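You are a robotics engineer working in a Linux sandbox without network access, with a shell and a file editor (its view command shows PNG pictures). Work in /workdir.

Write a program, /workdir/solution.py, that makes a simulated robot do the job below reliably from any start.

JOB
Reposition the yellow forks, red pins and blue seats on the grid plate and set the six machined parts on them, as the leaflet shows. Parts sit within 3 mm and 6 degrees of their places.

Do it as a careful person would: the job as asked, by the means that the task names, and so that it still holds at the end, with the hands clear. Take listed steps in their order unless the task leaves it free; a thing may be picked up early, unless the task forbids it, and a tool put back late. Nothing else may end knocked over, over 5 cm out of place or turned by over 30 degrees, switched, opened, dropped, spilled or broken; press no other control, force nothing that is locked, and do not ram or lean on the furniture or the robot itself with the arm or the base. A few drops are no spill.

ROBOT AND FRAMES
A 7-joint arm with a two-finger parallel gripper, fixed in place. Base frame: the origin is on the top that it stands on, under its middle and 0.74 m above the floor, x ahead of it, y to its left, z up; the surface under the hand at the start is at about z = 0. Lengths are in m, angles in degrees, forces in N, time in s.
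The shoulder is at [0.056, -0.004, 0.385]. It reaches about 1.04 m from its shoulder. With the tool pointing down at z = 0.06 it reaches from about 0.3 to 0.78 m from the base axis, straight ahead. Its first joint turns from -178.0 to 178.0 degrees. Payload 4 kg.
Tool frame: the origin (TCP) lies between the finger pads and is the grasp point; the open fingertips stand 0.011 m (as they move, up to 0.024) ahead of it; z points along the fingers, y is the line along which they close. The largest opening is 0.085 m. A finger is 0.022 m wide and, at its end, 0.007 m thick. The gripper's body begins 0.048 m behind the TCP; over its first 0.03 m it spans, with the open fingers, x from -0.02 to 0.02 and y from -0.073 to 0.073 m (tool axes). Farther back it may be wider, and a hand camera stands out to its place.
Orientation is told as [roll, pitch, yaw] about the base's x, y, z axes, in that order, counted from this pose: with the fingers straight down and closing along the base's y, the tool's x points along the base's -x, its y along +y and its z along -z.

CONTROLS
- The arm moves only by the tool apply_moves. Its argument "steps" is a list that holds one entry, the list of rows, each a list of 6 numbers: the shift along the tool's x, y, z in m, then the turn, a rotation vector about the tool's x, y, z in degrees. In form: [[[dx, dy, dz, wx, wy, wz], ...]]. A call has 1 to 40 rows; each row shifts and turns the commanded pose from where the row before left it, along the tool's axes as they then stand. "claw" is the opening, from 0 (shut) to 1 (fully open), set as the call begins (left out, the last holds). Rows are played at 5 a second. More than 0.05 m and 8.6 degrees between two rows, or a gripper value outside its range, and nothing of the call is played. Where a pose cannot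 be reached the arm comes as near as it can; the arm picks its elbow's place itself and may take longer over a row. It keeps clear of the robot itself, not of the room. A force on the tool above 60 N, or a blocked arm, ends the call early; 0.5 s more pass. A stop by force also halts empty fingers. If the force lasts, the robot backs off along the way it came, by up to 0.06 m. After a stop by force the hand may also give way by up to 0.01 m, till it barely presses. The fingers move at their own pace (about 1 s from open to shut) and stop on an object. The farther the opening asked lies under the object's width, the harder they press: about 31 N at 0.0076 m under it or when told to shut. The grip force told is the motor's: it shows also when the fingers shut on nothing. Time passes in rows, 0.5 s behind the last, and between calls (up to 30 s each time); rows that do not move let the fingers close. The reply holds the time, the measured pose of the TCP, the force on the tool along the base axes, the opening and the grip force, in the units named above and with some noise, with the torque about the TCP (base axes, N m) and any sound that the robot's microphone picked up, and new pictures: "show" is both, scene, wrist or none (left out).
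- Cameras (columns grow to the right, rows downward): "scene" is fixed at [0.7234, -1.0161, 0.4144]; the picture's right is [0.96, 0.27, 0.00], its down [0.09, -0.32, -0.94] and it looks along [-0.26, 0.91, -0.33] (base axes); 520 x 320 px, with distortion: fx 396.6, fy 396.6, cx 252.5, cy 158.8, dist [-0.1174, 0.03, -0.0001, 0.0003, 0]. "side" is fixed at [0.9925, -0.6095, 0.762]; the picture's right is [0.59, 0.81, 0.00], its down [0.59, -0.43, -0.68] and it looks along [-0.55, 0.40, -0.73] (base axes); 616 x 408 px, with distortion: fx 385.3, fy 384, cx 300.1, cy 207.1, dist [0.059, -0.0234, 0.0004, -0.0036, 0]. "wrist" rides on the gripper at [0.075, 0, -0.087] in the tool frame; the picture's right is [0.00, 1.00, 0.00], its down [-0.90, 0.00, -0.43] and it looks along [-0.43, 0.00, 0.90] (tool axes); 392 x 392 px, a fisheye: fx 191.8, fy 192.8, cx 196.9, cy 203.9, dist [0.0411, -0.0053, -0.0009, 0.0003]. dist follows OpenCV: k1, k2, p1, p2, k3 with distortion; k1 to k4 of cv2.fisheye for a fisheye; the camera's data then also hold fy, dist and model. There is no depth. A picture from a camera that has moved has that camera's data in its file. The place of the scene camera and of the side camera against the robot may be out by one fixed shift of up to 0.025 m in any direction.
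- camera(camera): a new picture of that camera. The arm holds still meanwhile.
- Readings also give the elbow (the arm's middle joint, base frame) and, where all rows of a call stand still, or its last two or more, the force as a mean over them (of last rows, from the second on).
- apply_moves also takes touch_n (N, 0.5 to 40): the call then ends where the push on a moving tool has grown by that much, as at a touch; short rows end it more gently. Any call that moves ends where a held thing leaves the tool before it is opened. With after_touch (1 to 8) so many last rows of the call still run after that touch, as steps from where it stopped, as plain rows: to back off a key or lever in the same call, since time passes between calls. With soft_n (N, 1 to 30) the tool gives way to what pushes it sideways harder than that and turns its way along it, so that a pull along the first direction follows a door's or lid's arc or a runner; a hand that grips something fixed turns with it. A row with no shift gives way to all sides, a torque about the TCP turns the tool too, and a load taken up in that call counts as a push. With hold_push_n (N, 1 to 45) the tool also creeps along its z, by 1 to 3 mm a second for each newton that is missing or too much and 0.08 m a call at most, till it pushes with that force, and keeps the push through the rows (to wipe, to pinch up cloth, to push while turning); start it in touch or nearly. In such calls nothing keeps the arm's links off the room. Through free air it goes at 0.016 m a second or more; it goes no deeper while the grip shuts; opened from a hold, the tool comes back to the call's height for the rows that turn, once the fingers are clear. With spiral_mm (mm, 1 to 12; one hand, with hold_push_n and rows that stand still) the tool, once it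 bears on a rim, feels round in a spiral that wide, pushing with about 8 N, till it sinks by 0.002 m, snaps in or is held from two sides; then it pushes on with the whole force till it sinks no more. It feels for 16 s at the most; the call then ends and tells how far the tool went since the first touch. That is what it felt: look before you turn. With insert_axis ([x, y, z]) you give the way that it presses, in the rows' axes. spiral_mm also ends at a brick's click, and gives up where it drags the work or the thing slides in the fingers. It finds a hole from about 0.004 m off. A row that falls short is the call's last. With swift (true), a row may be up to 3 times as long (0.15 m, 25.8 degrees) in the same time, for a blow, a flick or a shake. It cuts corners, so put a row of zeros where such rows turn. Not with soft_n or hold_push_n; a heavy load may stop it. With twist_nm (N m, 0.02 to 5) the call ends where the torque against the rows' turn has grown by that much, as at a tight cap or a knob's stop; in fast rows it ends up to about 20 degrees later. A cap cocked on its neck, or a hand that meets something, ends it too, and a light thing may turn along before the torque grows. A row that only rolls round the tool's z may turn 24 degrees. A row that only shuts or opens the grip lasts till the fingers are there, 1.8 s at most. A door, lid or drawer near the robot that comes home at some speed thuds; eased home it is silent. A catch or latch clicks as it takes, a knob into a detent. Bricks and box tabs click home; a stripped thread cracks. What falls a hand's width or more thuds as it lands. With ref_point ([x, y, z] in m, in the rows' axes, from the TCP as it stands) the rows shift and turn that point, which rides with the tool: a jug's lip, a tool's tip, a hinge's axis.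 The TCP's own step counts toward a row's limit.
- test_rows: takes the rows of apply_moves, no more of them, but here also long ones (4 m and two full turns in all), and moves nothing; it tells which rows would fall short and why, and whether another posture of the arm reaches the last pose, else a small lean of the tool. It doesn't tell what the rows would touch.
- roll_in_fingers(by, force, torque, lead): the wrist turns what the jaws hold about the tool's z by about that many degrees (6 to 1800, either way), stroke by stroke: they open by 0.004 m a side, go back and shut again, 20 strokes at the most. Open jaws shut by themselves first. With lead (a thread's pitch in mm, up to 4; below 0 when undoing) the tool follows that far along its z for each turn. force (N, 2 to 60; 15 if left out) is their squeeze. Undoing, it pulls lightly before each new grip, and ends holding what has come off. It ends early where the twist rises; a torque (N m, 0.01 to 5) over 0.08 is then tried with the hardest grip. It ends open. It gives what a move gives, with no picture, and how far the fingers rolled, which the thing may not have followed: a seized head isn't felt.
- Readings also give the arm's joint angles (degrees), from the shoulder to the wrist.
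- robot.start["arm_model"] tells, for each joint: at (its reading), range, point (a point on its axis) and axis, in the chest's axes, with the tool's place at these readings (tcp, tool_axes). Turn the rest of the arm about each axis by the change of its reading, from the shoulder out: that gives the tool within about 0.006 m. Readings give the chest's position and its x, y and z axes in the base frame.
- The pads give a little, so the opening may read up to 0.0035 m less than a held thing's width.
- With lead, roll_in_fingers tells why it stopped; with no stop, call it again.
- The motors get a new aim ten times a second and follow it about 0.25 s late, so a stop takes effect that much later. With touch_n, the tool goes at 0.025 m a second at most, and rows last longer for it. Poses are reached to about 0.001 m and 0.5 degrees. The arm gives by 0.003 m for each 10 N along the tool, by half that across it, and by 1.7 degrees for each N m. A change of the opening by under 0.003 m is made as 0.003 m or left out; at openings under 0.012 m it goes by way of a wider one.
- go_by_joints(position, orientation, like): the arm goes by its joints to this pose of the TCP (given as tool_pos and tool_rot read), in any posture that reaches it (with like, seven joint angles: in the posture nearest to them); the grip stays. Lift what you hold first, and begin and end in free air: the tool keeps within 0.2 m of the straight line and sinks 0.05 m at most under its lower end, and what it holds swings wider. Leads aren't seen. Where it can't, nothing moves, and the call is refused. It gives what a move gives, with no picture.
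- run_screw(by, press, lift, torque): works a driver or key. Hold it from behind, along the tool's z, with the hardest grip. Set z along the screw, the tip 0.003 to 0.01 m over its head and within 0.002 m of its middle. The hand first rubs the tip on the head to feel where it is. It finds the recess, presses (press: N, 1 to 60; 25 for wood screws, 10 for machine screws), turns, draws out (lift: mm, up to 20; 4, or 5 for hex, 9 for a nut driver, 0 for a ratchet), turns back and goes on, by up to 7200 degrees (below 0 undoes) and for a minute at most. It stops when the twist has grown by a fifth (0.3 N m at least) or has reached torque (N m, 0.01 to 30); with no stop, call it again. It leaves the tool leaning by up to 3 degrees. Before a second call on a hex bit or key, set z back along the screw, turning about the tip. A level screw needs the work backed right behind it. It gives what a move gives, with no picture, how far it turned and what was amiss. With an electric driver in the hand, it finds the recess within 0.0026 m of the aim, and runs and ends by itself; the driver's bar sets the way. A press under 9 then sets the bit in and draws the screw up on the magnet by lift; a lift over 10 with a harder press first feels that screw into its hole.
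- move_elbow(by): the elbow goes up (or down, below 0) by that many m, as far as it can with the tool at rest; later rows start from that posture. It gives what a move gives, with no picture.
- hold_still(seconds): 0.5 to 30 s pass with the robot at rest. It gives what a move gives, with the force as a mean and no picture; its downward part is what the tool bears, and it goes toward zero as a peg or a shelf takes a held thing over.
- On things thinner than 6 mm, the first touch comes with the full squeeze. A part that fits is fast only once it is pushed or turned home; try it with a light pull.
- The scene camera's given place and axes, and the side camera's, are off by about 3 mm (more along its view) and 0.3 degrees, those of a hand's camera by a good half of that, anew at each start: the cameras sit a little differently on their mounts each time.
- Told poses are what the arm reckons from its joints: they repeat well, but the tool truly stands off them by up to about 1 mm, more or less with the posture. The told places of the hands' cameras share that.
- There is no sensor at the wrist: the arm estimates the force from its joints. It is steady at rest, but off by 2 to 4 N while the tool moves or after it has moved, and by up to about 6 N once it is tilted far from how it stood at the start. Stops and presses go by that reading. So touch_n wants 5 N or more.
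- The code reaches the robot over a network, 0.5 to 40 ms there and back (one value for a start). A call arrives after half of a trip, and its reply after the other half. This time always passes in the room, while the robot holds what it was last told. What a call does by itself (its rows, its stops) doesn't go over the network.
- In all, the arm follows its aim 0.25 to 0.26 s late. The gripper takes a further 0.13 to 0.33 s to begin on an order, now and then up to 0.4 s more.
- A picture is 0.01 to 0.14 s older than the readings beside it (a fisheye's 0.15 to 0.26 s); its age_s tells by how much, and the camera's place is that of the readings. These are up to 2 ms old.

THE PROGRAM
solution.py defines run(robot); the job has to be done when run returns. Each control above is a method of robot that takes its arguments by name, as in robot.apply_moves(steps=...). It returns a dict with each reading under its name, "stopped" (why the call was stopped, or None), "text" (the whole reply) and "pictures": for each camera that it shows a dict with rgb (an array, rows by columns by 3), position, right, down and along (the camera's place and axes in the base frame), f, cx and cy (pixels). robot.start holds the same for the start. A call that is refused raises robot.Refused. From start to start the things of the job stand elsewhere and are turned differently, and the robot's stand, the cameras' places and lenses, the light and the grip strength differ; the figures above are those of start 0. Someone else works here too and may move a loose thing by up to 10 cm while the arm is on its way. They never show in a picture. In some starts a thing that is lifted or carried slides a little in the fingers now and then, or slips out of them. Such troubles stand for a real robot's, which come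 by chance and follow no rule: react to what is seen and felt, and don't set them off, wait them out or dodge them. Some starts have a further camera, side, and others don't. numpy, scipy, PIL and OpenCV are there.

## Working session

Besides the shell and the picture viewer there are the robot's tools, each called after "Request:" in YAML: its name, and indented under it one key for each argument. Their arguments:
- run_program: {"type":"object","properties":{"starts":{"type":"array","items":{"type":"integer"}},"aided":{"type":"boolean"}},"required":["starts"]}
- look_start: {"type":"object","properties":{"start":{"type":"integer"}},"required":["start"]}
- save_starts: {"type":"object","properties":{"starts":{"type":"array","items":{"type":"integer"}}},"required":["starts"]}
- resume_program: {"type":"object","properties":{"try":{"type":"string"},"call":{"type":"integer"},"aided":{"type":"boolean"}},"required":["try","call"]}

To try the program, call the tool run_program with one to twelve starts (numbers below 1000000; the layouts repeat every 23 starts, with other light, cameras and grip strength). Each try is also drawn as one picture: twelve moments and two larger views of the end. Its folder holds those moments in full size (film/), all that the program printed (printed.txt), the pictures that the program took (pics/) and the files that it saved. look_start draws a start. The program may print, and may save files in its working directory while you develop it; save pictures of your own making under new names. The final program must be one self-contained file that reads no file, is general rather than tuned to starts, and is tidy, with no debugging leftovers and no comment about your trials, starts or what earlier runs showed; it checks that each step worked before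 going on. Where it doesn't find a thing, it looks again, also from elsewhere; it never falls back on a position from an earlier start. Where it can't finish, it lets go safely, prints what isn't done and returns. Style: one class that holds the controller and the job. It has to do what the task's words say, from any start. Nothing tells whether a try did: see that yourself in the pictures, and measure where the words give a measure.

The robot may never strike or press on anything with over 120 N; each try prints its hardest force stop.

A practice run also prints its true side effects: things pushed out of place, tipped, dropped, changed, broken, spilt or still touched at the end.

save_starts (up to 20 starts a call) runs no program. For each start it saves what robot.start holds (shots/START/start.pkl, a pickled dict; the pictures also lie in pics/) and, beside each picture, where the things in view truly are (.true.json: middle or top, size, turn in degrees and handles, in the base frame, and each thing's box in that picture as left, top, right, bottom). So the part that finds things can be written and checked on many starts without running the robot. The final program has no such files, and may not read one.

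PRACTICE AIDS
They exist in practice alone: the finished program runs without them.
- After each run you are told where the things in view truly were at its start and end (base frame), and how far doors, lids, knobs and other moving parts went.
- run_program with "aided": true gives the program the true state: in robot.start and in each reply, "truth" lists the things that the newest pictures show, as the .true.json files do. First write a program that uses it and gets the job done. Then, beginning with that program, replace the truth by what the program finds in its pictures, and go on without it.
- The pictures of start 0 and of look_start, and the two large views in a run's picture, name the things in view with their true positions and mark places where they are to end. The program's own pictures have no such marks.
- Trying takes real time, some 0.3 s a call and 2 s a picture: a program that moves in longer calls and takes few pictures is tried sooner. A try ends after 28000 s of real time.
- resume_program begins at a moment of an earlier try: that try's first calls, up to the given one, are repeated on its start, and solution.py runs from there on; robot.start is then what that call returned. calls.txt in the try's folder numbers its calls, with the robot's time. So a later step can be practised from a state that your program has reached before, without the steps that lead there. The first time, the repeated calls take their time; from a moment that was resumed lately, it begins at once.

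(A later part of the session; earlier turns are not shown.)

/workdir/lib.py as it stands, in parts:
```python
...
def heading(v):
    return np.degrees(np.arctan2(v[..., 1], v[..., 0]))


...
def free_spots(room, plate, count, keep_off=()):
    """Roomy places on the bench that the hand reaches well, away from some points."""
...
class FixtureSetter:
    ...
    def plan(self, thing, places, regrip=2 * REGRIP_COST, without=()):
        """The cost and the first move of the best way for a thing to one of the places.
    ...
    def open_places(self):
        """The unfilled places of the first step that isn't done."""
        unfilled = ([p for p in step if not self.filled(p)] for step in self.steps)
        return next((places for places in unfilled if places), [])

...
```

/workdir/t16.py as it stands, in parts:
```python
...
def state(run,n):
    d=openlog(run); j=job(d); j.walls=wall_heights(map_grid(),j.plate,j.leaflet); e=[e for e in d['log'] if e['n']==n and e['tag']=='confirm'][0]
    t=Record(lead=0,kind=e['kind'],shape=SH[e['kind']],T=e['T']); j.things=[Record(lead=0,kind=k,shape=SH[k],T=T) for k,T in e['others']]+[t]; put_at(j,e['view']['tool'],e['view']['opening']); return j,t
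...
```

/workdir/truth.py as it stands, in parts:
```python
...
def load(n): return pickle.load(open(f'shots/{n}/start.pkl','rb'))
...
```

```bash
cd /workdir && cat x_dbg.py build.py dl.sh odd.sh lg.py t16.py t19.py fake.py ed.py; ls runs | tail -12
```

```text
def run(robot):
    import pickle,time,traceback,sys
    np.set_printoptions(precision=1,suppress=True,linewidth=200)
    LOG=[]; out=open('dbg.txt','w'); ST={}
    class Proxy:
        Refused=robot.Refused; start=robot.start; n=0
        def __getattr__(s,k):
            def f(**a):
                Proxy.n+=1
                try: r=getattr(robot,k)(**a)
                except robot.Refused as e: say('REFUSED',k,str(e)[:30],j.joints,np.array(a.get('like',0))); raise
                if r.get('stopped') and 'as was asked' not in str(r['stopped']): say('STOP',k,str(r['stopped'])[:90])
                if 'short' in r.get('text',''): say('SHORT',r['text'][:200].replace('\n',' '))
                if 'sound' in r.get('text',''): say('SOUND',[l for l in r['text'].split('\n') if 'sound' in l])
                if k=='go_by_joints' and abs(np.array(r['joint angles'])-a['like']).max()>8: say('POSTURE',np.array(r['joint angles']),np.array(a['like']))
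                if r.get('truth'): ST['truth']=r['truth']
                return r
            return f
    def say(*a): print('[%d t%.0f]'%(Proxy.n,j.reading['time_s']),*a,file=out,flush=True)
    def terr(kind,shape,T):
        c=carry(T,shape.middle); tt=[t for t in ST.get('truth',[]) if 'centre' in t and kind.split()[-1] in t['name']]
        if not tt: return ''
        t=min(tt,key=lambda t:np.linalg.norm(c-t['centre'])); return 'err %s tilt %.0f/%s'%((c-t['centre'])*1e3,angle_between(T[:3,2],Z),t.get('tilt'))
    def slim(view): return {a:b for a,b in vars(view).items() if a not in('maps','image','evidence','usable','level')}
    def keep(tag,kind,T,view,**k): LOG.append(dict(tag=tag,n=Proxy.n,kind=kind,T=T,view=slim(view),truth=ST.get('truth'),**k))
    class J(FixtureSetter):
        def picture(s):
            v=FixtureSetter.picture(s); keep('pic',None,None,v,things=[(t.kind,t.T) for t in s.things]); return v
        def confirm(s,thing,view,*a,**k):
            T0=thing.T; f=s.refit(thing,[view],anew=not s.is_placed(thing)); keep('confirm',thing.kind,T0,view,others=[(t.kind,t.T) for t in s.things if t is not thing])
            say('confirm',thing.kind,'q %.2f moved %.1f %.1f'%(f.quality,np.linalg.norm(carry(f.T,thing.shape.middle)-carry(T0,thing.shape.middle))*1e3,twist(f.T,T0)),terr(thing.kind,thing.shape,f.T),'PLACED'*s.is_placed(f),'lead %.2f'%f.lead if f.lead<1 else '')
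            return FixtureSetter.confirm(s,thing,view,*a,**k)
        def pick(s,thing,move):
            say('PICK',thing.kind,thing.T[:3,3]*1e3,'tilt %.0f w %.0f open %d legs %d ->'%(angle_between(move.pick[:3,2],-Z),move.width*1e3,move.opening*1e3,len(move.legs)),getattr(move.place,'holes','bench'),'tilt %.0f'%angle_between((move.goal@move.hold)[:3,2],-Z))
            return FixtureSetter.pick(s,thing,move)
        def measure_grasp(s,view):
            g=s.grasp; keep('grasp',s.held.kind,s.tool@g,view,picked=s.picked); q=FixtureSetter.measure_grasp(s,view); m=s.held.shape.middle
            say('grasp q %.2f/%.2f w %.1f'%(*q,s.opening*1e3),(carry(s.grasp,m)-carry(g,m))*1e3,np.degrees(rotation_vector(s.grasp[:3,:3]@g[:3,:3].T)),terr(s.held.kind,s.held.shape,s.tool@s.grasp)); return q
        def push_home(s,home,depth):
            t=s.reading['time_s']; r=FixtureSetter.push_home(s,home,depth)
            say('push',r,'%.1fs'%(s.reading['time_s']-t),(s.tool-home)[:3,3]*1e3,'F',np.array(s.reading['force'])); return r
        def search(s,*a,**k):
            say('SEARCH',s.missing()); FixtureSetter.search(s,*a,**k); say('searched; missing',s.missing())
        def recover(s,*a,**k):
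            say('RECOVER',s.held and s.held.kind,s.opening); return FixtureSetter.recover(s,*a,**k)
        def drag(s,thing):
            say('DRAG',thing.kind,thing.T[:3,3]*1e3); FixtureSetter.drag(s,thing); say('dragged')
        def forget(s,thing):
            say('forget',thing.kind,thing.T[:3,3]*1e3); return FixtureSetter.forget(s,thing)
    import builtins; globals()['print']=lambda *a,**k:(builtins.print(*a,**k),k or builtins.print('***',*a,file=out,flush=True))
    j=J(Proxy()); t0=time.time()
    try: j.do_job()
    except Exception: traceback.print_exc(file=sys.stdout)
    say('END real %.0f cpu %.0f'%(time.time()-t0,time.process_time()))
    if j.plate is not None:
        pickle.dump(dict(log=LOG,plate=j.plate,leaflet=j.leaflet,white=j.white,mount=j.mount,things=[(t.kind,t.T) for t in j.things]),open('log.pkl','wb'))
import glob,sys
src=''.join(open(f).read() for f in sorted(glob.glob('/workdir/src/*.py')))
open('/workdir/lib.py','w').write(src)
if len(sys.argv)>1:
    extra=open(sys.argv[1]).read() if sys.argv[1]!='final' else ''
    open('/workdir/solution.py','w').write(src.rstrip('\n')+'\n'+('\n\n'+extra if extra else ''))
# dl.sh run from to : log lines between two call numbers
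awk -F'[][ ]' -v a=${2:-0} -v b=${3:-9999} '$1==""{n=$2} n>=a && n<=b' runs/$1*/dbg.txt | grep -v REFUSED | cut -c1-150
# unusual lines of runs
for r in "$@"; do for d in runs/$r*; do echo "== $d"; grep -E 'STOP|POSTURE|DRAG|SHORT|SOUND|\*\*\*|forget|RECOVER [a-z]|push False|END' $d/dbg.txt | cut -c1-130 | head -${N:-14}; done; done
from sv import *
def openlog(run):
    d=pickle.load(open(glob.glob(f'runs/{run}*/log.pkl')[0],'rb')); return d
def vw(d,e):
    v=Record(**e['view']); classify(v,d['white']); weigh(v,d['plate'],d['leaflet']); return v
def show(run,ns,N=300,c=4,fit=True):
    d=openlog(run); ims=[]
    for e in d['log']:
        if e['n'] in ns and e['tag']!='pic':
            v=vw(d,e); T=e['T']; q=0
            if fit and e['tag']=='confirm':
                f=fitted(e['kind'],SH[e['kind']],T,[v],6,[(SH[k],t) for k,t in e['others'] if np.linalg.norm((t-T)[:3,3])<0.12]); T,q=f.T,f.quality
            if fit and e['tag']=='grasp': T,q=fit_pose(SH[e['kind']],T,[v],(4,0.5,4,1.2,6,1.2),v.tool[:3,:3],6)
            ims.append(overlay(SH[e['kind']],T,v,N,txt='%d %s %.2f'%(e['n'],e['tag'],q)))
    sheet(ims,c)
if __name__=='__main__':
    import sys; show(sys.argv[1],list(map(int,sys.argv[2:])),400,3)
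from t9 import *
def put_at(j,T,w,q=None):
    q=postures(T)[0][0][np.argmin(postures(T)[1][0])] if q is None else q
    j.reading=dict(j.reading,tool_pos=T[:3,3],tool_rot=Rotation.from_matrix(T[:3,:3]@DOWN).as_euler('xyz',degrees=True),gripper_width=w); j.reading['joint angles']=q
def state(run,n):
    d=openlog(run); j=job(d); j.walls=wall_heights(map_grid(),j.plate,j.leaflet); e=[e for e in d['log'] if e['n']==n and e['tag']=='confirm'][0]
    t=Record(lead=0,kind=e['kind'],shape=SH[e['kind']],T=e['T']); j.things=[Record(lead=0,kind=k,shape=SH[k],T=T) for k,T in e['others']]+[t]; put_at(j,e['view']['tool'],e['view']['opening']); return j,t
if __name__=='__main__':
    np.set_printoptions(precision=2)
    j,t=state('015_start7',72); c,m=j.plan(t,j.open_places(),15)
    put_at(j,shifted(m.pick,0.018*Z),m.width); j.held=t; j.grasp=inverse(m.hold); goal=shifted(m.goal@m.hold,0.025*Z)
    room=j.room(); pts=j.load_points(); lifts=np.array([0, 0.025, 0.05, 0.08, 0.12, 0.16, 0.21, 0.27, 0.34])
    for T in (j.tool,goal):
        q,s=postures(shifted(T,lifts[:,None]*Z)); print(q[0].round(),s.T,[[way_clear(room,q[k,w],q[k,w],pts) for k in range(9)] for w in (0,1)])
# whole job on the kinematic stand-in: finds planner / route failures
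from t6 import *
import lib; lib.plate_as_seen=lambda v,p:p; lib.make_shapes=lambda:SH
class J(FixtureSetter):
    def picture(s): return None
    def squared(s,v): return v
    def confirm(s,t,v): return True
    def review(s,v): return []
    def measure_grasp(s,v): pass
    def search(s,*a): s.things+=s.lost; s.lost=[]; print('search',end=' ')
    def open_to(s,w): FixtureSetter.open_to(s,w or s.w)
    def pick(s,t,m): s.w=m.width; s.n+=1; FixtureSetter.pick(s,t,m)
    def put(s,m): t=s.held; FixtureSetter.put(s,m); t.T=m.goal
    def drag(s,t): print('DRAG',t.kind,end=' '); T,by=plan_drag(t,s.room([t]),s.plate); t.T=shifted(t.T,by*0.5)
def make(n):
    pl,lf,F=pickle.load(open(f'cache/f{n}.pkl','rb'))
    j=J(Fake(n)); j.set_plate(pl); j.leaflet=lf; j.walls=wall_heights(map_grid(),pl,lf); j.n=j.vias=0
    j.things=[Record(lead=1,kind=k,shape=SH[k],T=T) for k,T in F]; return j
if __name__=='__main__':
  for n in map(int,sys.argv[1:]):
    j=make(n); t0=time.time()
    try: j.fill_places()
    except (Trouble,SystemError) as e: print('STOP',e)
    print(n,'picks',j.n,'vias',j.vias,'sim %.0f cpu %.0f'%(j.robot.t,time.time()-t0),flush=True)
# kinematic stand-in for the robot: no physics, no new pictures
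from lib import *
from truth import load
class Fake:
    class Refused(Exception): pass
    def __init__(s,n):
        s.start=load(n); s.r=dict(s.start); s.t=0; s.calls=[]
        s.T=pose(Rotation.from_euler('xyz',s.r['tool_rot'],degrees=True).as_matrix()@DOWN,s.r['tool_pos']); s.q=np.array(s.r['joint angles'])
        s.cam=inverse(s.T)@make_view(s.start['pictures']['wrist']).told
    def rep(s):
        s.r=dict(s.r); s.r.update({'tool_pos':s.T[:3,3].tolist(),'tool_rot':Rotation.from_matrix(s.T[:3,:3]@DOWN).as_euler('xyz',degrees=True).tolist(),'joint angles':s.q.tolist(),'time_s':s.t,'stopped':None}); return s.r
    def apply_moves(s,steps,claw=None,**k):
        assert 1<=len(steps[0])<=40
        for r in steps[0]:
            assert np.linalg.norm(r[:3])<=0.05 and np.linalg.norm(r[3:])<=8.6
            s.T=s.T@small_pose(np.r_[r[:3],np.radians(r[3:])]); q=postures(s.T)[0][0]; s.q=q[np.argmin(abs(q-s.q).sum(1))]; s.t+=0.2
        if claw is not None: s.r['gripper_width']=claw*0.085
        s.t+=0.5; s.calls.append('r%d'%len(steps[0])); return s.rep()
    def hold_still(s,seconds): return s.rep()
    def go_by_joints(s,position,orientation,like):
        q=np.array(like); d=abs(q-s.q).max(); s.t+=1+d/22; s.q=q; s.T=forward(q)[0]; s.calls.append('J%d'%d); return s.rep()
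    def camera(s,camera):
        p=dict(s.start['pictures']['wrist']); T=s.T@s.cam; p.update(position=T[:3,3],right=T[:3,0],down=T[:3,1],along=T[:3,2]); s.calls.append('|'); return {'pictures':{'wrist':p}}
if __name__=='__main__':
    import time
    for n in range(23):
        f=Fake(n); j=FixtureSetter(f); t=time.time()
        try: j.find_the_plate(); vs=j.survey()
        except Trouble as e: print(n,e); continue
        print(n,len(vs),round(f.t),'%.1f'%(time.time()-t),' '.join(f.calls))
def sub(f,a,b):
    f='/workdir/src/'+f; s=open(f).read(); assert s.count(a)==1,(f,s.count(a),a); open(f,'w').write(s.replace(a,b))
def between(f,a,b,new):
    f='/workdir/src/'+f; s=open(f).read(); i=s.index(a); k=s.index(b,i+1) if b else len(s); open(f,'w').write(s[:i]+new+s[k:])
015_start17
015_start3
015_start7
015_start9
016_start9
017_start9
018_start0
018_start12
018_start2
018_start20
018_start5
018_start7
```

```bash
cd /workdir && wc -l runs/018_start12/dbg.txt && sh odd.sh 018_start12 | cut -c1-220 | head -60
```

```text
63 runs/018_start12/dbg.txt
== runs/018_start12
*** Trying again: no clear way for the arm.
[80 t160] RECOVER pin 0.0233
*** Trying again: no clear way for the arm.
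*** Trying again: no clear way for the arm.
*** Trying again: the pin did not go onto its place.
[206 t500] RECOVER pin 0.0233
[217 t518] forget pin [-167.4  447.5   19.9]
*** Stopping: the pin would not go on.
*** Not done: pin at B1, pin at C1, pin at D2, seat at E4, seat at F3, seat at G4, pillow block at A1-B1, tie bar at C1-D2, shaft 
[220 t522] END real 620 cpu 76
```

```bash
cd /workdir && cut -c1-170 runs/018_start12/dbg.txt | sed -n 1,63p; sed -n 66,84p runs/018_start12/calls.txt | cut -c1-200
```

```text
[20 t53] confirm fork q 0.72 moved 0.4 0.1 err [ 0.   0.4 -0.2] tilt 90/90  
[20 t53] PICK fork [226.4 389.2  22. ] tilt 15 w 68 open 78 legs 1 -> ['C3', 'C4'] tilt 75
[26 t68] grasp q 0.68/0.67 w 68.1 [-1.5  0.4  0.4] [-0.1  0.2 -0.2] err [-0.1 -0.3 -1.1] tilt 1/0
[28 t71] push True 3.2s [ 0.   0.5 -1.1] F [-0.2  2.5  4.4]
[32 t75] confirm fork q 0.77 moved 0.5 0.2 err [ 1.  -0.5 -0.8] tilt 0/0 PLACED 
[38 t88] confirm fork q 0.67 moved 1.5 0.5 err [-1.  -0.  -0.7] tilt 0/0  
[38 t88] PICK fork [249.1 245.2   6.5] tilt 15 w 14 open 23 legs 1 -> ['A3', 'A4'] tilt 15
[44 t99] grasp q 0.62/0.67 w 14.1 [ 0.5  0.2 -0.1] [-0.1  0.  -0.4] err [0.  0.7 0.5] tilt 0/0
[46 t102] push True 3.2s [-0.   0.6 -0.5] F [-1.9  0.6  2.4]
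[50 t106] confirm fork q 0.72 moved 0.8 0.3 err [ 0.1  0.3 -0.4] tilt 0/0 PLACED 
[52 t111] confirm pin q 0.63 moved 0.9 0.8 err [ 0.2 -0.7 -0.2] tilt 90/90  
[54 t117] confirm pin q 0.72 moved 0.1 0.9 err [ 0.3 -0.7 -0.2] tilt 90/90  
[54 t117] PICK pin [474.5 379.   11.8] tilt 22 w 24 open 33 legs 1 -> ['A1'] tilt 68
[60 t128] grasp q 0.54/0.53 w 23.7 [-0.   0.6 -0. ] [ 0. -0.  0.] err [-0.5 -0.6 -0.5] tilt 0/0
[62 t132] push True 3.1s [-0.2 -0.2 -0.4] F [0.4 0.7 7.3]
[66 t135] confirm pin q 0.63 moved 1.3 0.4 err [ 0.5 -0.7 -0.7] tilt 0/0 PLACED 
[70 t142] confirm pin q 0.58 moved 6.0 179.8 err [-0.1 -1.8 -0.2] tilt 90/90  lead 0.53
[72 t149] confirm pin q 0.57 moved 1.4 2.3 err [ 1.1 -1.  -0.2] tilt 90/90  lead 0.80
[72 t149] PICK pin [448.9  68.3  11.8] tilt 0 w 24 open 33 legs 2 -> bench tilt 0
*** Trying again: no clear way for the arm.
[80 t160] RECOVER pin 0.0233
[93 t181] confirm pin q 0.59 moved 0.1 3.2 err [-0.1 -0.1 -0.2] tilt 90/90  
*** Trying again: no clear way for the arm.
*** Trying again: no clear way for the arm.
[98 t197] confirm pin q 0.52 moved 1.1 1.7 err [ 0.5 -1.  -0.2] tilt 90/90  
[101 t210] confirm pin q 0.51 moved 1.0 2.6 err [-0.3 -0.4 -0.2] tilt 90/90  
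[105 t218] confirm pin q 0.55 moved 0.4 2.4 err [-0.1 -0.7 -0.2] tilt 90/90  
[109 t228] confirm pin q 0.55 moved 1.0 2.6 err [-0.2  0.2 -0.2] tilt 90/90  
[113 t236] confirm pin q 0.51 moved 1.6 6.3 err [-0.6 -1.3 -0.2] tilt 90/90  
[117 t245] confirm pin q 0.58 moved 1.2 5.6 err [ 0.2 -0.4 -0.2] tilt 90/90  
[122 t255] confirm pin q 0.46 moved 0.8 3.7 err [ 0.4 -1.1 -0.2] tilt 90/90  
[126 t264] confirm pin q 0.51 moved 1.4 3.6 err [-0.2  0.1 -0.2] tilt 90/90  
[131 t277] confirm pin q 0.49 moved 1.7 4.6 err [ 0.5 -1.4 -0.2] tilt 90/90  
[134 t290] confirm pin q 0.53 moved 1.5 2.8 err [ 0.2  0.1 -0.2] tilt 90/90  
[136 t294] confirm pin q 0.55 moved 0.4 2.2 err [-0.2 -0.  -0.2] tilt 90/90  
[141 t307] confirm pin q 0.53 moved 1.2 5.5 err [ 0.4 -1.1 -0.2] tilt 90/90  
[144 t320] confirm pin q 0.49 moved 1.3 5.9 err [ 0.4  0.3 -0.2] tilt 90/90  
[149 t333] confirm pin q 0.45 moved 1.8 2.3 err [ 1.  -1.5 -0.2] tilt 90/90  
[152 t346] confirm pin q 0.52 moved 1.8 1.6 err [ 0.1  0.1 -0.2] tilt 90/90  
[157 t361] confirm pin q 0.46 moved 1.2 2.3 err [ 0.4 -1.  -0.2] tilt 90/90  
[160 t374] confirm pin q 0.53 moved 1.1 2.7 err [-0.1 -0.  -0.2] tilt 90/90  
[165 t387] confirm pin q 0.52 moved 1.1 4.3 err [ 0.2 -1.1 -0.2] tilt 90/90  
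[168 t400] confirm pin q 0.59 moved 1.4 3.7 err [-0.   0.3 -0.2] tilt 90/90  
[172 t409] confirm pin q 0.49 moved 1.0 4.8 err [ 0.4 -0.7 -0.2] tilt 90/90  
[176 t418] confirm pin q 0.54 moved 0.8 5.1 err [-0.  -0.  -0.2] tilt 90/90  
[181 t431] confirm pin q 0.48 moved 1.7 1.6 err [ 1.3 -1.1 -0.2] tilt 90/90  
[184 t444] confirm pin q 0.52 moved 1.7 0.5 err [-0.1 -0.1 -0.2] tilt 90/90  
[188 t452] confirm pin q 0.52 moved 1.3 3.8 err [ 0.6 -1.2 -0.2] tilt 90/90  
[192 t461] confirm pin q 0.52 moved 1.6 5.3 err [-0.3  0.1 -0.2] tilt 90/90  
[197 t475] confirm pin q 0.51 moved 1.4 5.6 err [ 0.3 -1.2 -0.2] tilt 90/90  
[200 t488] confirm pin q 0.56 moved 1.6 3.1 err [ 0.3  0.4 -0.2] tilt 90/90  
[200 t488] PICK pin [-147.3  485.8   11.8] tilt 0 w 24 open 33 legs 2 -> bench tilt 0
[206 t500] grasp q 0.45/0.65 w 23.3 [-3.1 -0.2  3.9] [-0.  19.6 -0.2] err [ 2.2  2.2 -3.8] tilt 109/90
*** Trying again: the pin did not go onto its place.
[206 t500] RECOVER pin 0.0233
[215 t514] confirm pin q 0.49 moved 3.5 0.8 err [ 0.2 -0.1 -0.1] tilt 110/90  
[217 t518] confirm pin q 0.44 moved 0.7 91.6 err [ 0.9 -0.1 -0.2] tilt 90/90  lead 0.55
[217 t518] forget pin [-167.4  447.5   19.9]
[217 t518] SEARCH ['pin']
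[219 t520] searched; missing []
*** Stopping: the pin would not go on.
*** Not done: pin at B1, pin at C1, pin at D2, seat at E4, seat at F3, seat at G4, pillow block at A1-B1, tie bar at C1-D2, shaft at A3-C4, brass bush at E4, steel bush a
[220 t522] END real 620 cpu 76
66 135.1 s camera
67 136.8 s apply_moves
68 140.3 s go_by_joints
69 142.0 s apply_moves
70 142.0 s camera
71 149.1 s apply_moves
72 149.1 s camera
73 152.1 s apply_moves
74 153.2 s apply_moves
75 154.5 s apply_moves
76 155.4 s apply_moves
77 156.8 s apply_moves
78 157.7 s apply_moves
79 158.9 s apply_moves
80 160.0 s apply_moves
81 161.7 s hold_still
82 162.6 s apply_moves
83 163.7 s apply_moves
84 164.5 s apply_moves
```

```bash
cd /workdir && export OMP_NUM_THREADS=1 OPENBLAS_NUM_THREADS=1 && cat t9.py t6.py sv.py | head -60; cat > t29.py <<'E'
from t16 import *
np.set_printoptions(precision=2,suppress=True,linewidth=200)
j,t=state('018_start12',72); j.last=None
print('plate',j.plate[:3,3],heading(j.plate[:3,0]))
print([(x.kind,x.T[:3,3].round(2)) for x in j.things])
room=j.room([t]); print(free_spots(room,j.plate,6))
c,m=j.plan(t,j.open_places(),6)
print(c,[(a.T[:3,3],b.T[:3,3],heading(b.T[:3,2])) for a,g,b in m.legs])
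print(heading(t.T[:3,2]))
c,m=j.plan(t,j.open_places(),np.inf); print(c)
E
python3 t29.py
```

```text
# review/refit on logged pictures: qualities of the things believed present
from lg import *
from fake import Fake
import lib,sys; lib.make_shapes=lambda:SH
def job(d):
    j=FixtureSetter(Fake(0)); j.set_plate(d['plate']); j.leaflet=d['leaflet']; return j
if __name__=='__main__':
  for run in sys.argv[1:]:
    d=openlog(run); j=job(d); Q={}
    held={e['n'] for e in d['log'] if e['tag']=='grasp'}
    for e in d['log']:
        if e['tag']=='pic' and e['things'] and e['n'] not in held:
            v=vw(d,e); j.things=[Record(lead=0,kind=k,shape=SH[k],T=T) for k,T in e['things']]
            for t in j.things:
                if j.clear_views(t,[v]):
                    q=j.refit(t,[v],4).quality; Q.setdefault((t.kind,j.is_placed(t)),[]).append((round(q,2),e['n']))
    for k in sorted(Q): print(k,len(Q[k]),sorted(Q[k])[:4])
from sv import *
from fake import Fake
import time,sys
def setup(n):
    pl,lf,F=pickle.load(open(f'cache/f{n}.pkl','rb'))
    import lib; lib.make_shapes=lambda:SH
    j=FixtureSetter(Fake(n)); j.set_plate(pl); j.leaflet=lf; j.walls=wall_heights(map_grid(),pl,lf)
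    j.things=[Record(lead=1,kind=k,shape=SH[k],T=T) for k,T in F]
    return j
def desc(st,g,thing):
    T=st.poses[np.argmin(st.cost[g])]@thing.shape.grips.hold[g]
    return '%d%s/%.1f'%(angle_between(T[:3,2],-Z),{0.01:'',0.0045:'t'}.get(round(st.slack[np.argmin(st.cost[g])],4),'k'),st.best[g])
if __name__=='__main__':
  for n in map(int,sys.argv[1:]):
    j=setup(n); t0=time.time(); out=[]
    for it in range(45):
        places=j.open_places()
        if not places: break
        spare=[t for t in j.things if t.kind==places[0].kind and not j.is_placed(t)]
        costs=np.array([j.plan(t,places,np.inf)[0] for t in spare]); order=np.argsort(np.where(costs<6,-costs,-np.inf)); order=sorted(order,key=lambda k:spare[k] is not j.last)
        for k in order:
            t=spare[k]; c,m=j.plan(t,places,6 if t is not j.last else 15)
            if m: break
        if m is None:
            t=spare[order[0]]; busy=[t.T[:3,3]]+[(j.plate@p.on_plate)[:3,3] for s in j.steps for p in s]
            for o in j.blockers(t,places):
                c,m=j.plan(o,j.stopovers(o,j.room([o]),busy))
                if m: out.append('CLEAR %s for %s'%(o.kind,t.kind)); t=o; break
        if m is None:
            out.append('FAIL %s %s tilt %d'%(t.kind,t.T[:3,3].round(2),angle_between(t.T[:3,2],Z))); t.T=j.plate@places[0].on_plate; continue
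        if c>4.5 and t is not j.last: out.append('%s w%d c%.1f '%(t.kind,m.width*1e3,c)+' '.join(desc(a,g,t)+'>'+desc(b,g,t) for a,g,b in m.legs))
        t.T=m.goal; j.last=t
    print(n,'%.0fs'%(time.time()-t0),it,' | '.join(out),flush=True)
from ov import *
import glob,os
from truth import things as truth_things
def raw(n):
    pl,vs=pickle.load(open(glob.glob(f'runs/0[01][019]_start{n}/survey.pkl')[0],'rb'))
    return pl,[Record(**v) for v in vs]
def loadsv(n):
    f=f'cache/sv{n}.pkl'
    if not os.path.exists(f):
        pl,vs=raw(n)
plate [0.4  0.21 0.02] 179.92942264695577
[('seat', array([0.27, 0.06, 0.02])), ('fork', array([0.46, 0.15, 0.01])), ('pin', array([0.58, 0.3 , 0.01])), ('pin', array([ 0.17,  0.32, -0.  ])), ('seat', array([ 0.78,  0.38, -0.  ])), ('pin', array([ 0.33,  0.06, -0.  ])), ('seat', array([ 0.38,  0.37, -0.  ])), ('fork', array([0.58, 0.15, 0.01])), ('shaft', array([0.66, 0.41, 0.01])), ('brass bush', array([ 0.26,  0.51, -0.  ])), ('pillow block', array([ 0.52,  0.47, -0.  ])), ('tie bar', array([ 0.69,  0.16, -0.  ])), ('nylon bush', array([ 0.12,  0.42, -0.  ])), ('steel bush', array([ 0.31,  0.37, -0.  ])), ('pin', array([0.45, 0.07, 0.01]))]
[array([-0.15,  0.46,  0.  ]), array([-0.  ,  0.47,  0.  ]), array([0.23, 0.42, 0.  ]), array([0.13, 0.52, 0.  ]), array([0.38, 0.49, 0.  ]), array([ 0.71, -0.03,  0.  ])]
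7.241619526597223 [(array([0.45, 0.07, 0.01]), array([-0.16,  0.45,  0.01]), np.float64(44.999999999890306)), (array([-0.16,  0.45,  0.01]), array([0.52, 0.3 , 0.01]), np.float64(0.0))]
-84.90297031903594
inf
```

Request:
look_start:
  start: 12

```text
time_s: 0.0
tool_pos: [0.3542, 0.2226, 0.2576]
tool_rot: [0.1, 0.0, -0.1]
force: [0.0, 0.0, 0.0]
moment: [0.0, 0.0, 0.0]
gripper_width: 0.0851
grasp_force: 0.1
joint angles: [24.5, 20.4, -16.0, 113.3, 7.4, 47.2, 135.3]
elbow: [0.194, 0.0552, 0.7799]
chest position: [0.0, 0.0, 0.3848]
chest axes: [[1.0, -0.0002, 0.0], [0.0002, 1.0, 0.0], [0.0, 0.0, 1.0]]
pictures: runs/019_start12/pics/000_scene.png, runs/019_start12/pics/000_wrist.png, runs/019_start12/pics/000_side.png
```

```bash
cd /workdir && grep -n "slipped" runs/01[5-8]*/dbg.txt; sh dl.sh 018_start20 140 200 | head -30; python3 - <<'E'
import json,glob,collections
c=collections.Counter()
for n in range(23):
    seen={}
    for f in glob.glob(f'shots/{n}/pics/*.true.json'):
        d=json.load(open(f)); d=d if isinstance(d,list) else d.get('things',d)
        for t in d:
            if 'centre' in t: seen[t['name']]=t
    for k,t in seen.items(): c[(k.split()[-1] if not k.split()[-1].isdigit() else k.split()[-2],round(t.get('tilt',0)/3)*3)]+=1
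print(sorted(c.items()))
E
```

```text
runs/015_start9/dbg.txt:15:*** Trying again: the fork slipped out of the fingers.
runs/016_start9/dbg.txt:50:*** Trying again: the fork slipped.
runs/016_start9/dbg.txt:88:*** Trying again: the steel bush slipped.
runs/016_start9/dbg.txt:96:*** Trying again: the steel bush slipped.
runs/018_start20/dbg.txt:46:*** Trying again: the seat slipped.
[145 t272] grasp q 0.69/0.68 w 23.8 [-1.2  0.  -0.1] [0.3 0.2 0. ] err [-0.2 -0.5 -0.4] tilt 0/0
[147 t275] push True 3.3s [ 0.5  0.2 -0.2] F [-1.1 -2.   5.4]
[151 t278] confirm pin q 0.75 moved 0.1 0.3 err [ 0.3  0.3 -0.6] tilt 0/0 PLACED 
[155 t286] confirm seat q 0.73 moved 1.7 0.4 err [-1.7  1.5 -0.1] tilt 90/90  
[155 t286] PICK seat [601.2 369.7  18.9] tilt 27 w 38 open 47 legs 1 -> ['E4'] tilt 68
[159 t291] STOP apply_moves stopped in row 2: the held thing left the tool; the commanded pose is now the measured one
*** Trying again: the seat slipped.
[159 t292] RECOVER seat 0.0032
[160 t293] forget seat [601.2 369.7  18.9]
[161 t293] STOP apply_moves stopped in row 1: the held thing left the tool; the commanded pose is now the measured one
[162 t296] SEARCH ['seat']
[166 t303] searched; missing []
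[168 t308] confirm seat q 0.75 moved 1.2 3.5 err [ 0.8 -1.1 -0.5] tilt 0/0  
[168 t308] PICK seat [282.8 361.9  -0.3] tilt 8 w 38 open 47 legs 1 -> ['E4'] tilt 8
[174 t318] grasp q 0.64/0.66 w 37.4 [0.4 0.  0.1] [ 0.1  0.3 -0. ] err [-0.6 -0.1 -0.1] tilt 0/1
[176 t322] push True 3.4s [ 0.1 -0.5 -0.6] F [-0.5  0.5  7.5]
[180 t325] confirm seat q 0.75 moved 1.2 0.4 err [0.4 0.3 0.1] tilt 0/0 PLACED 
[182 t331] confirm seat q 0.87 moved 0.9 0.6 err [-0.6  1.9 -0.4] tilt 0/0  
[182 t331] PICK seat [744.4 260.9  -0.3] tilt 15 w 38 open 47 legs 1 -> ['F3'] tilt 15
[188 t344] grasp q 0.68/0.67 w 37.4 [-0.7  0.4  0.2] [ 0.1  0.1 -0. ] err [-0.3 -0.8  0.2] tilt 0/0
[190 t347] push True 3.2s [-0.3  0.4 -0.3] F [-1.  -0.6  8. ]
[194 t351] confirm seat q 0.80 moved 1.0 0.1 err [0.3 0.2 0.1] tilt 0/0 PLACED 
[196 t356] confirm seat q 0.28 moved 3.6 1.1 err [-1.3  3.5  1.5] tilt 0/43  
[196 t356] forget seat [601.3 383.   -0.3]
[196 t356] SEARCH ['seat']
[(('bar', 0), 23), (('block', 0), 23), (('bush', 0), 69), (('fork', 0), 11), (('fork', 6), 1), (('fork', 9), 1), (('fork', 60), 1), (('fork', 66), 1), (('fork', 90), 7), (('fork', 114), 1), (('leaflet', 0), 9), (('pin', 0), 16), (('pin', 90), 7), (('seat', 0), 14), (('seat', 87), 2), (('seat', 90), 7), (('shaft', 0), 23)]
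```

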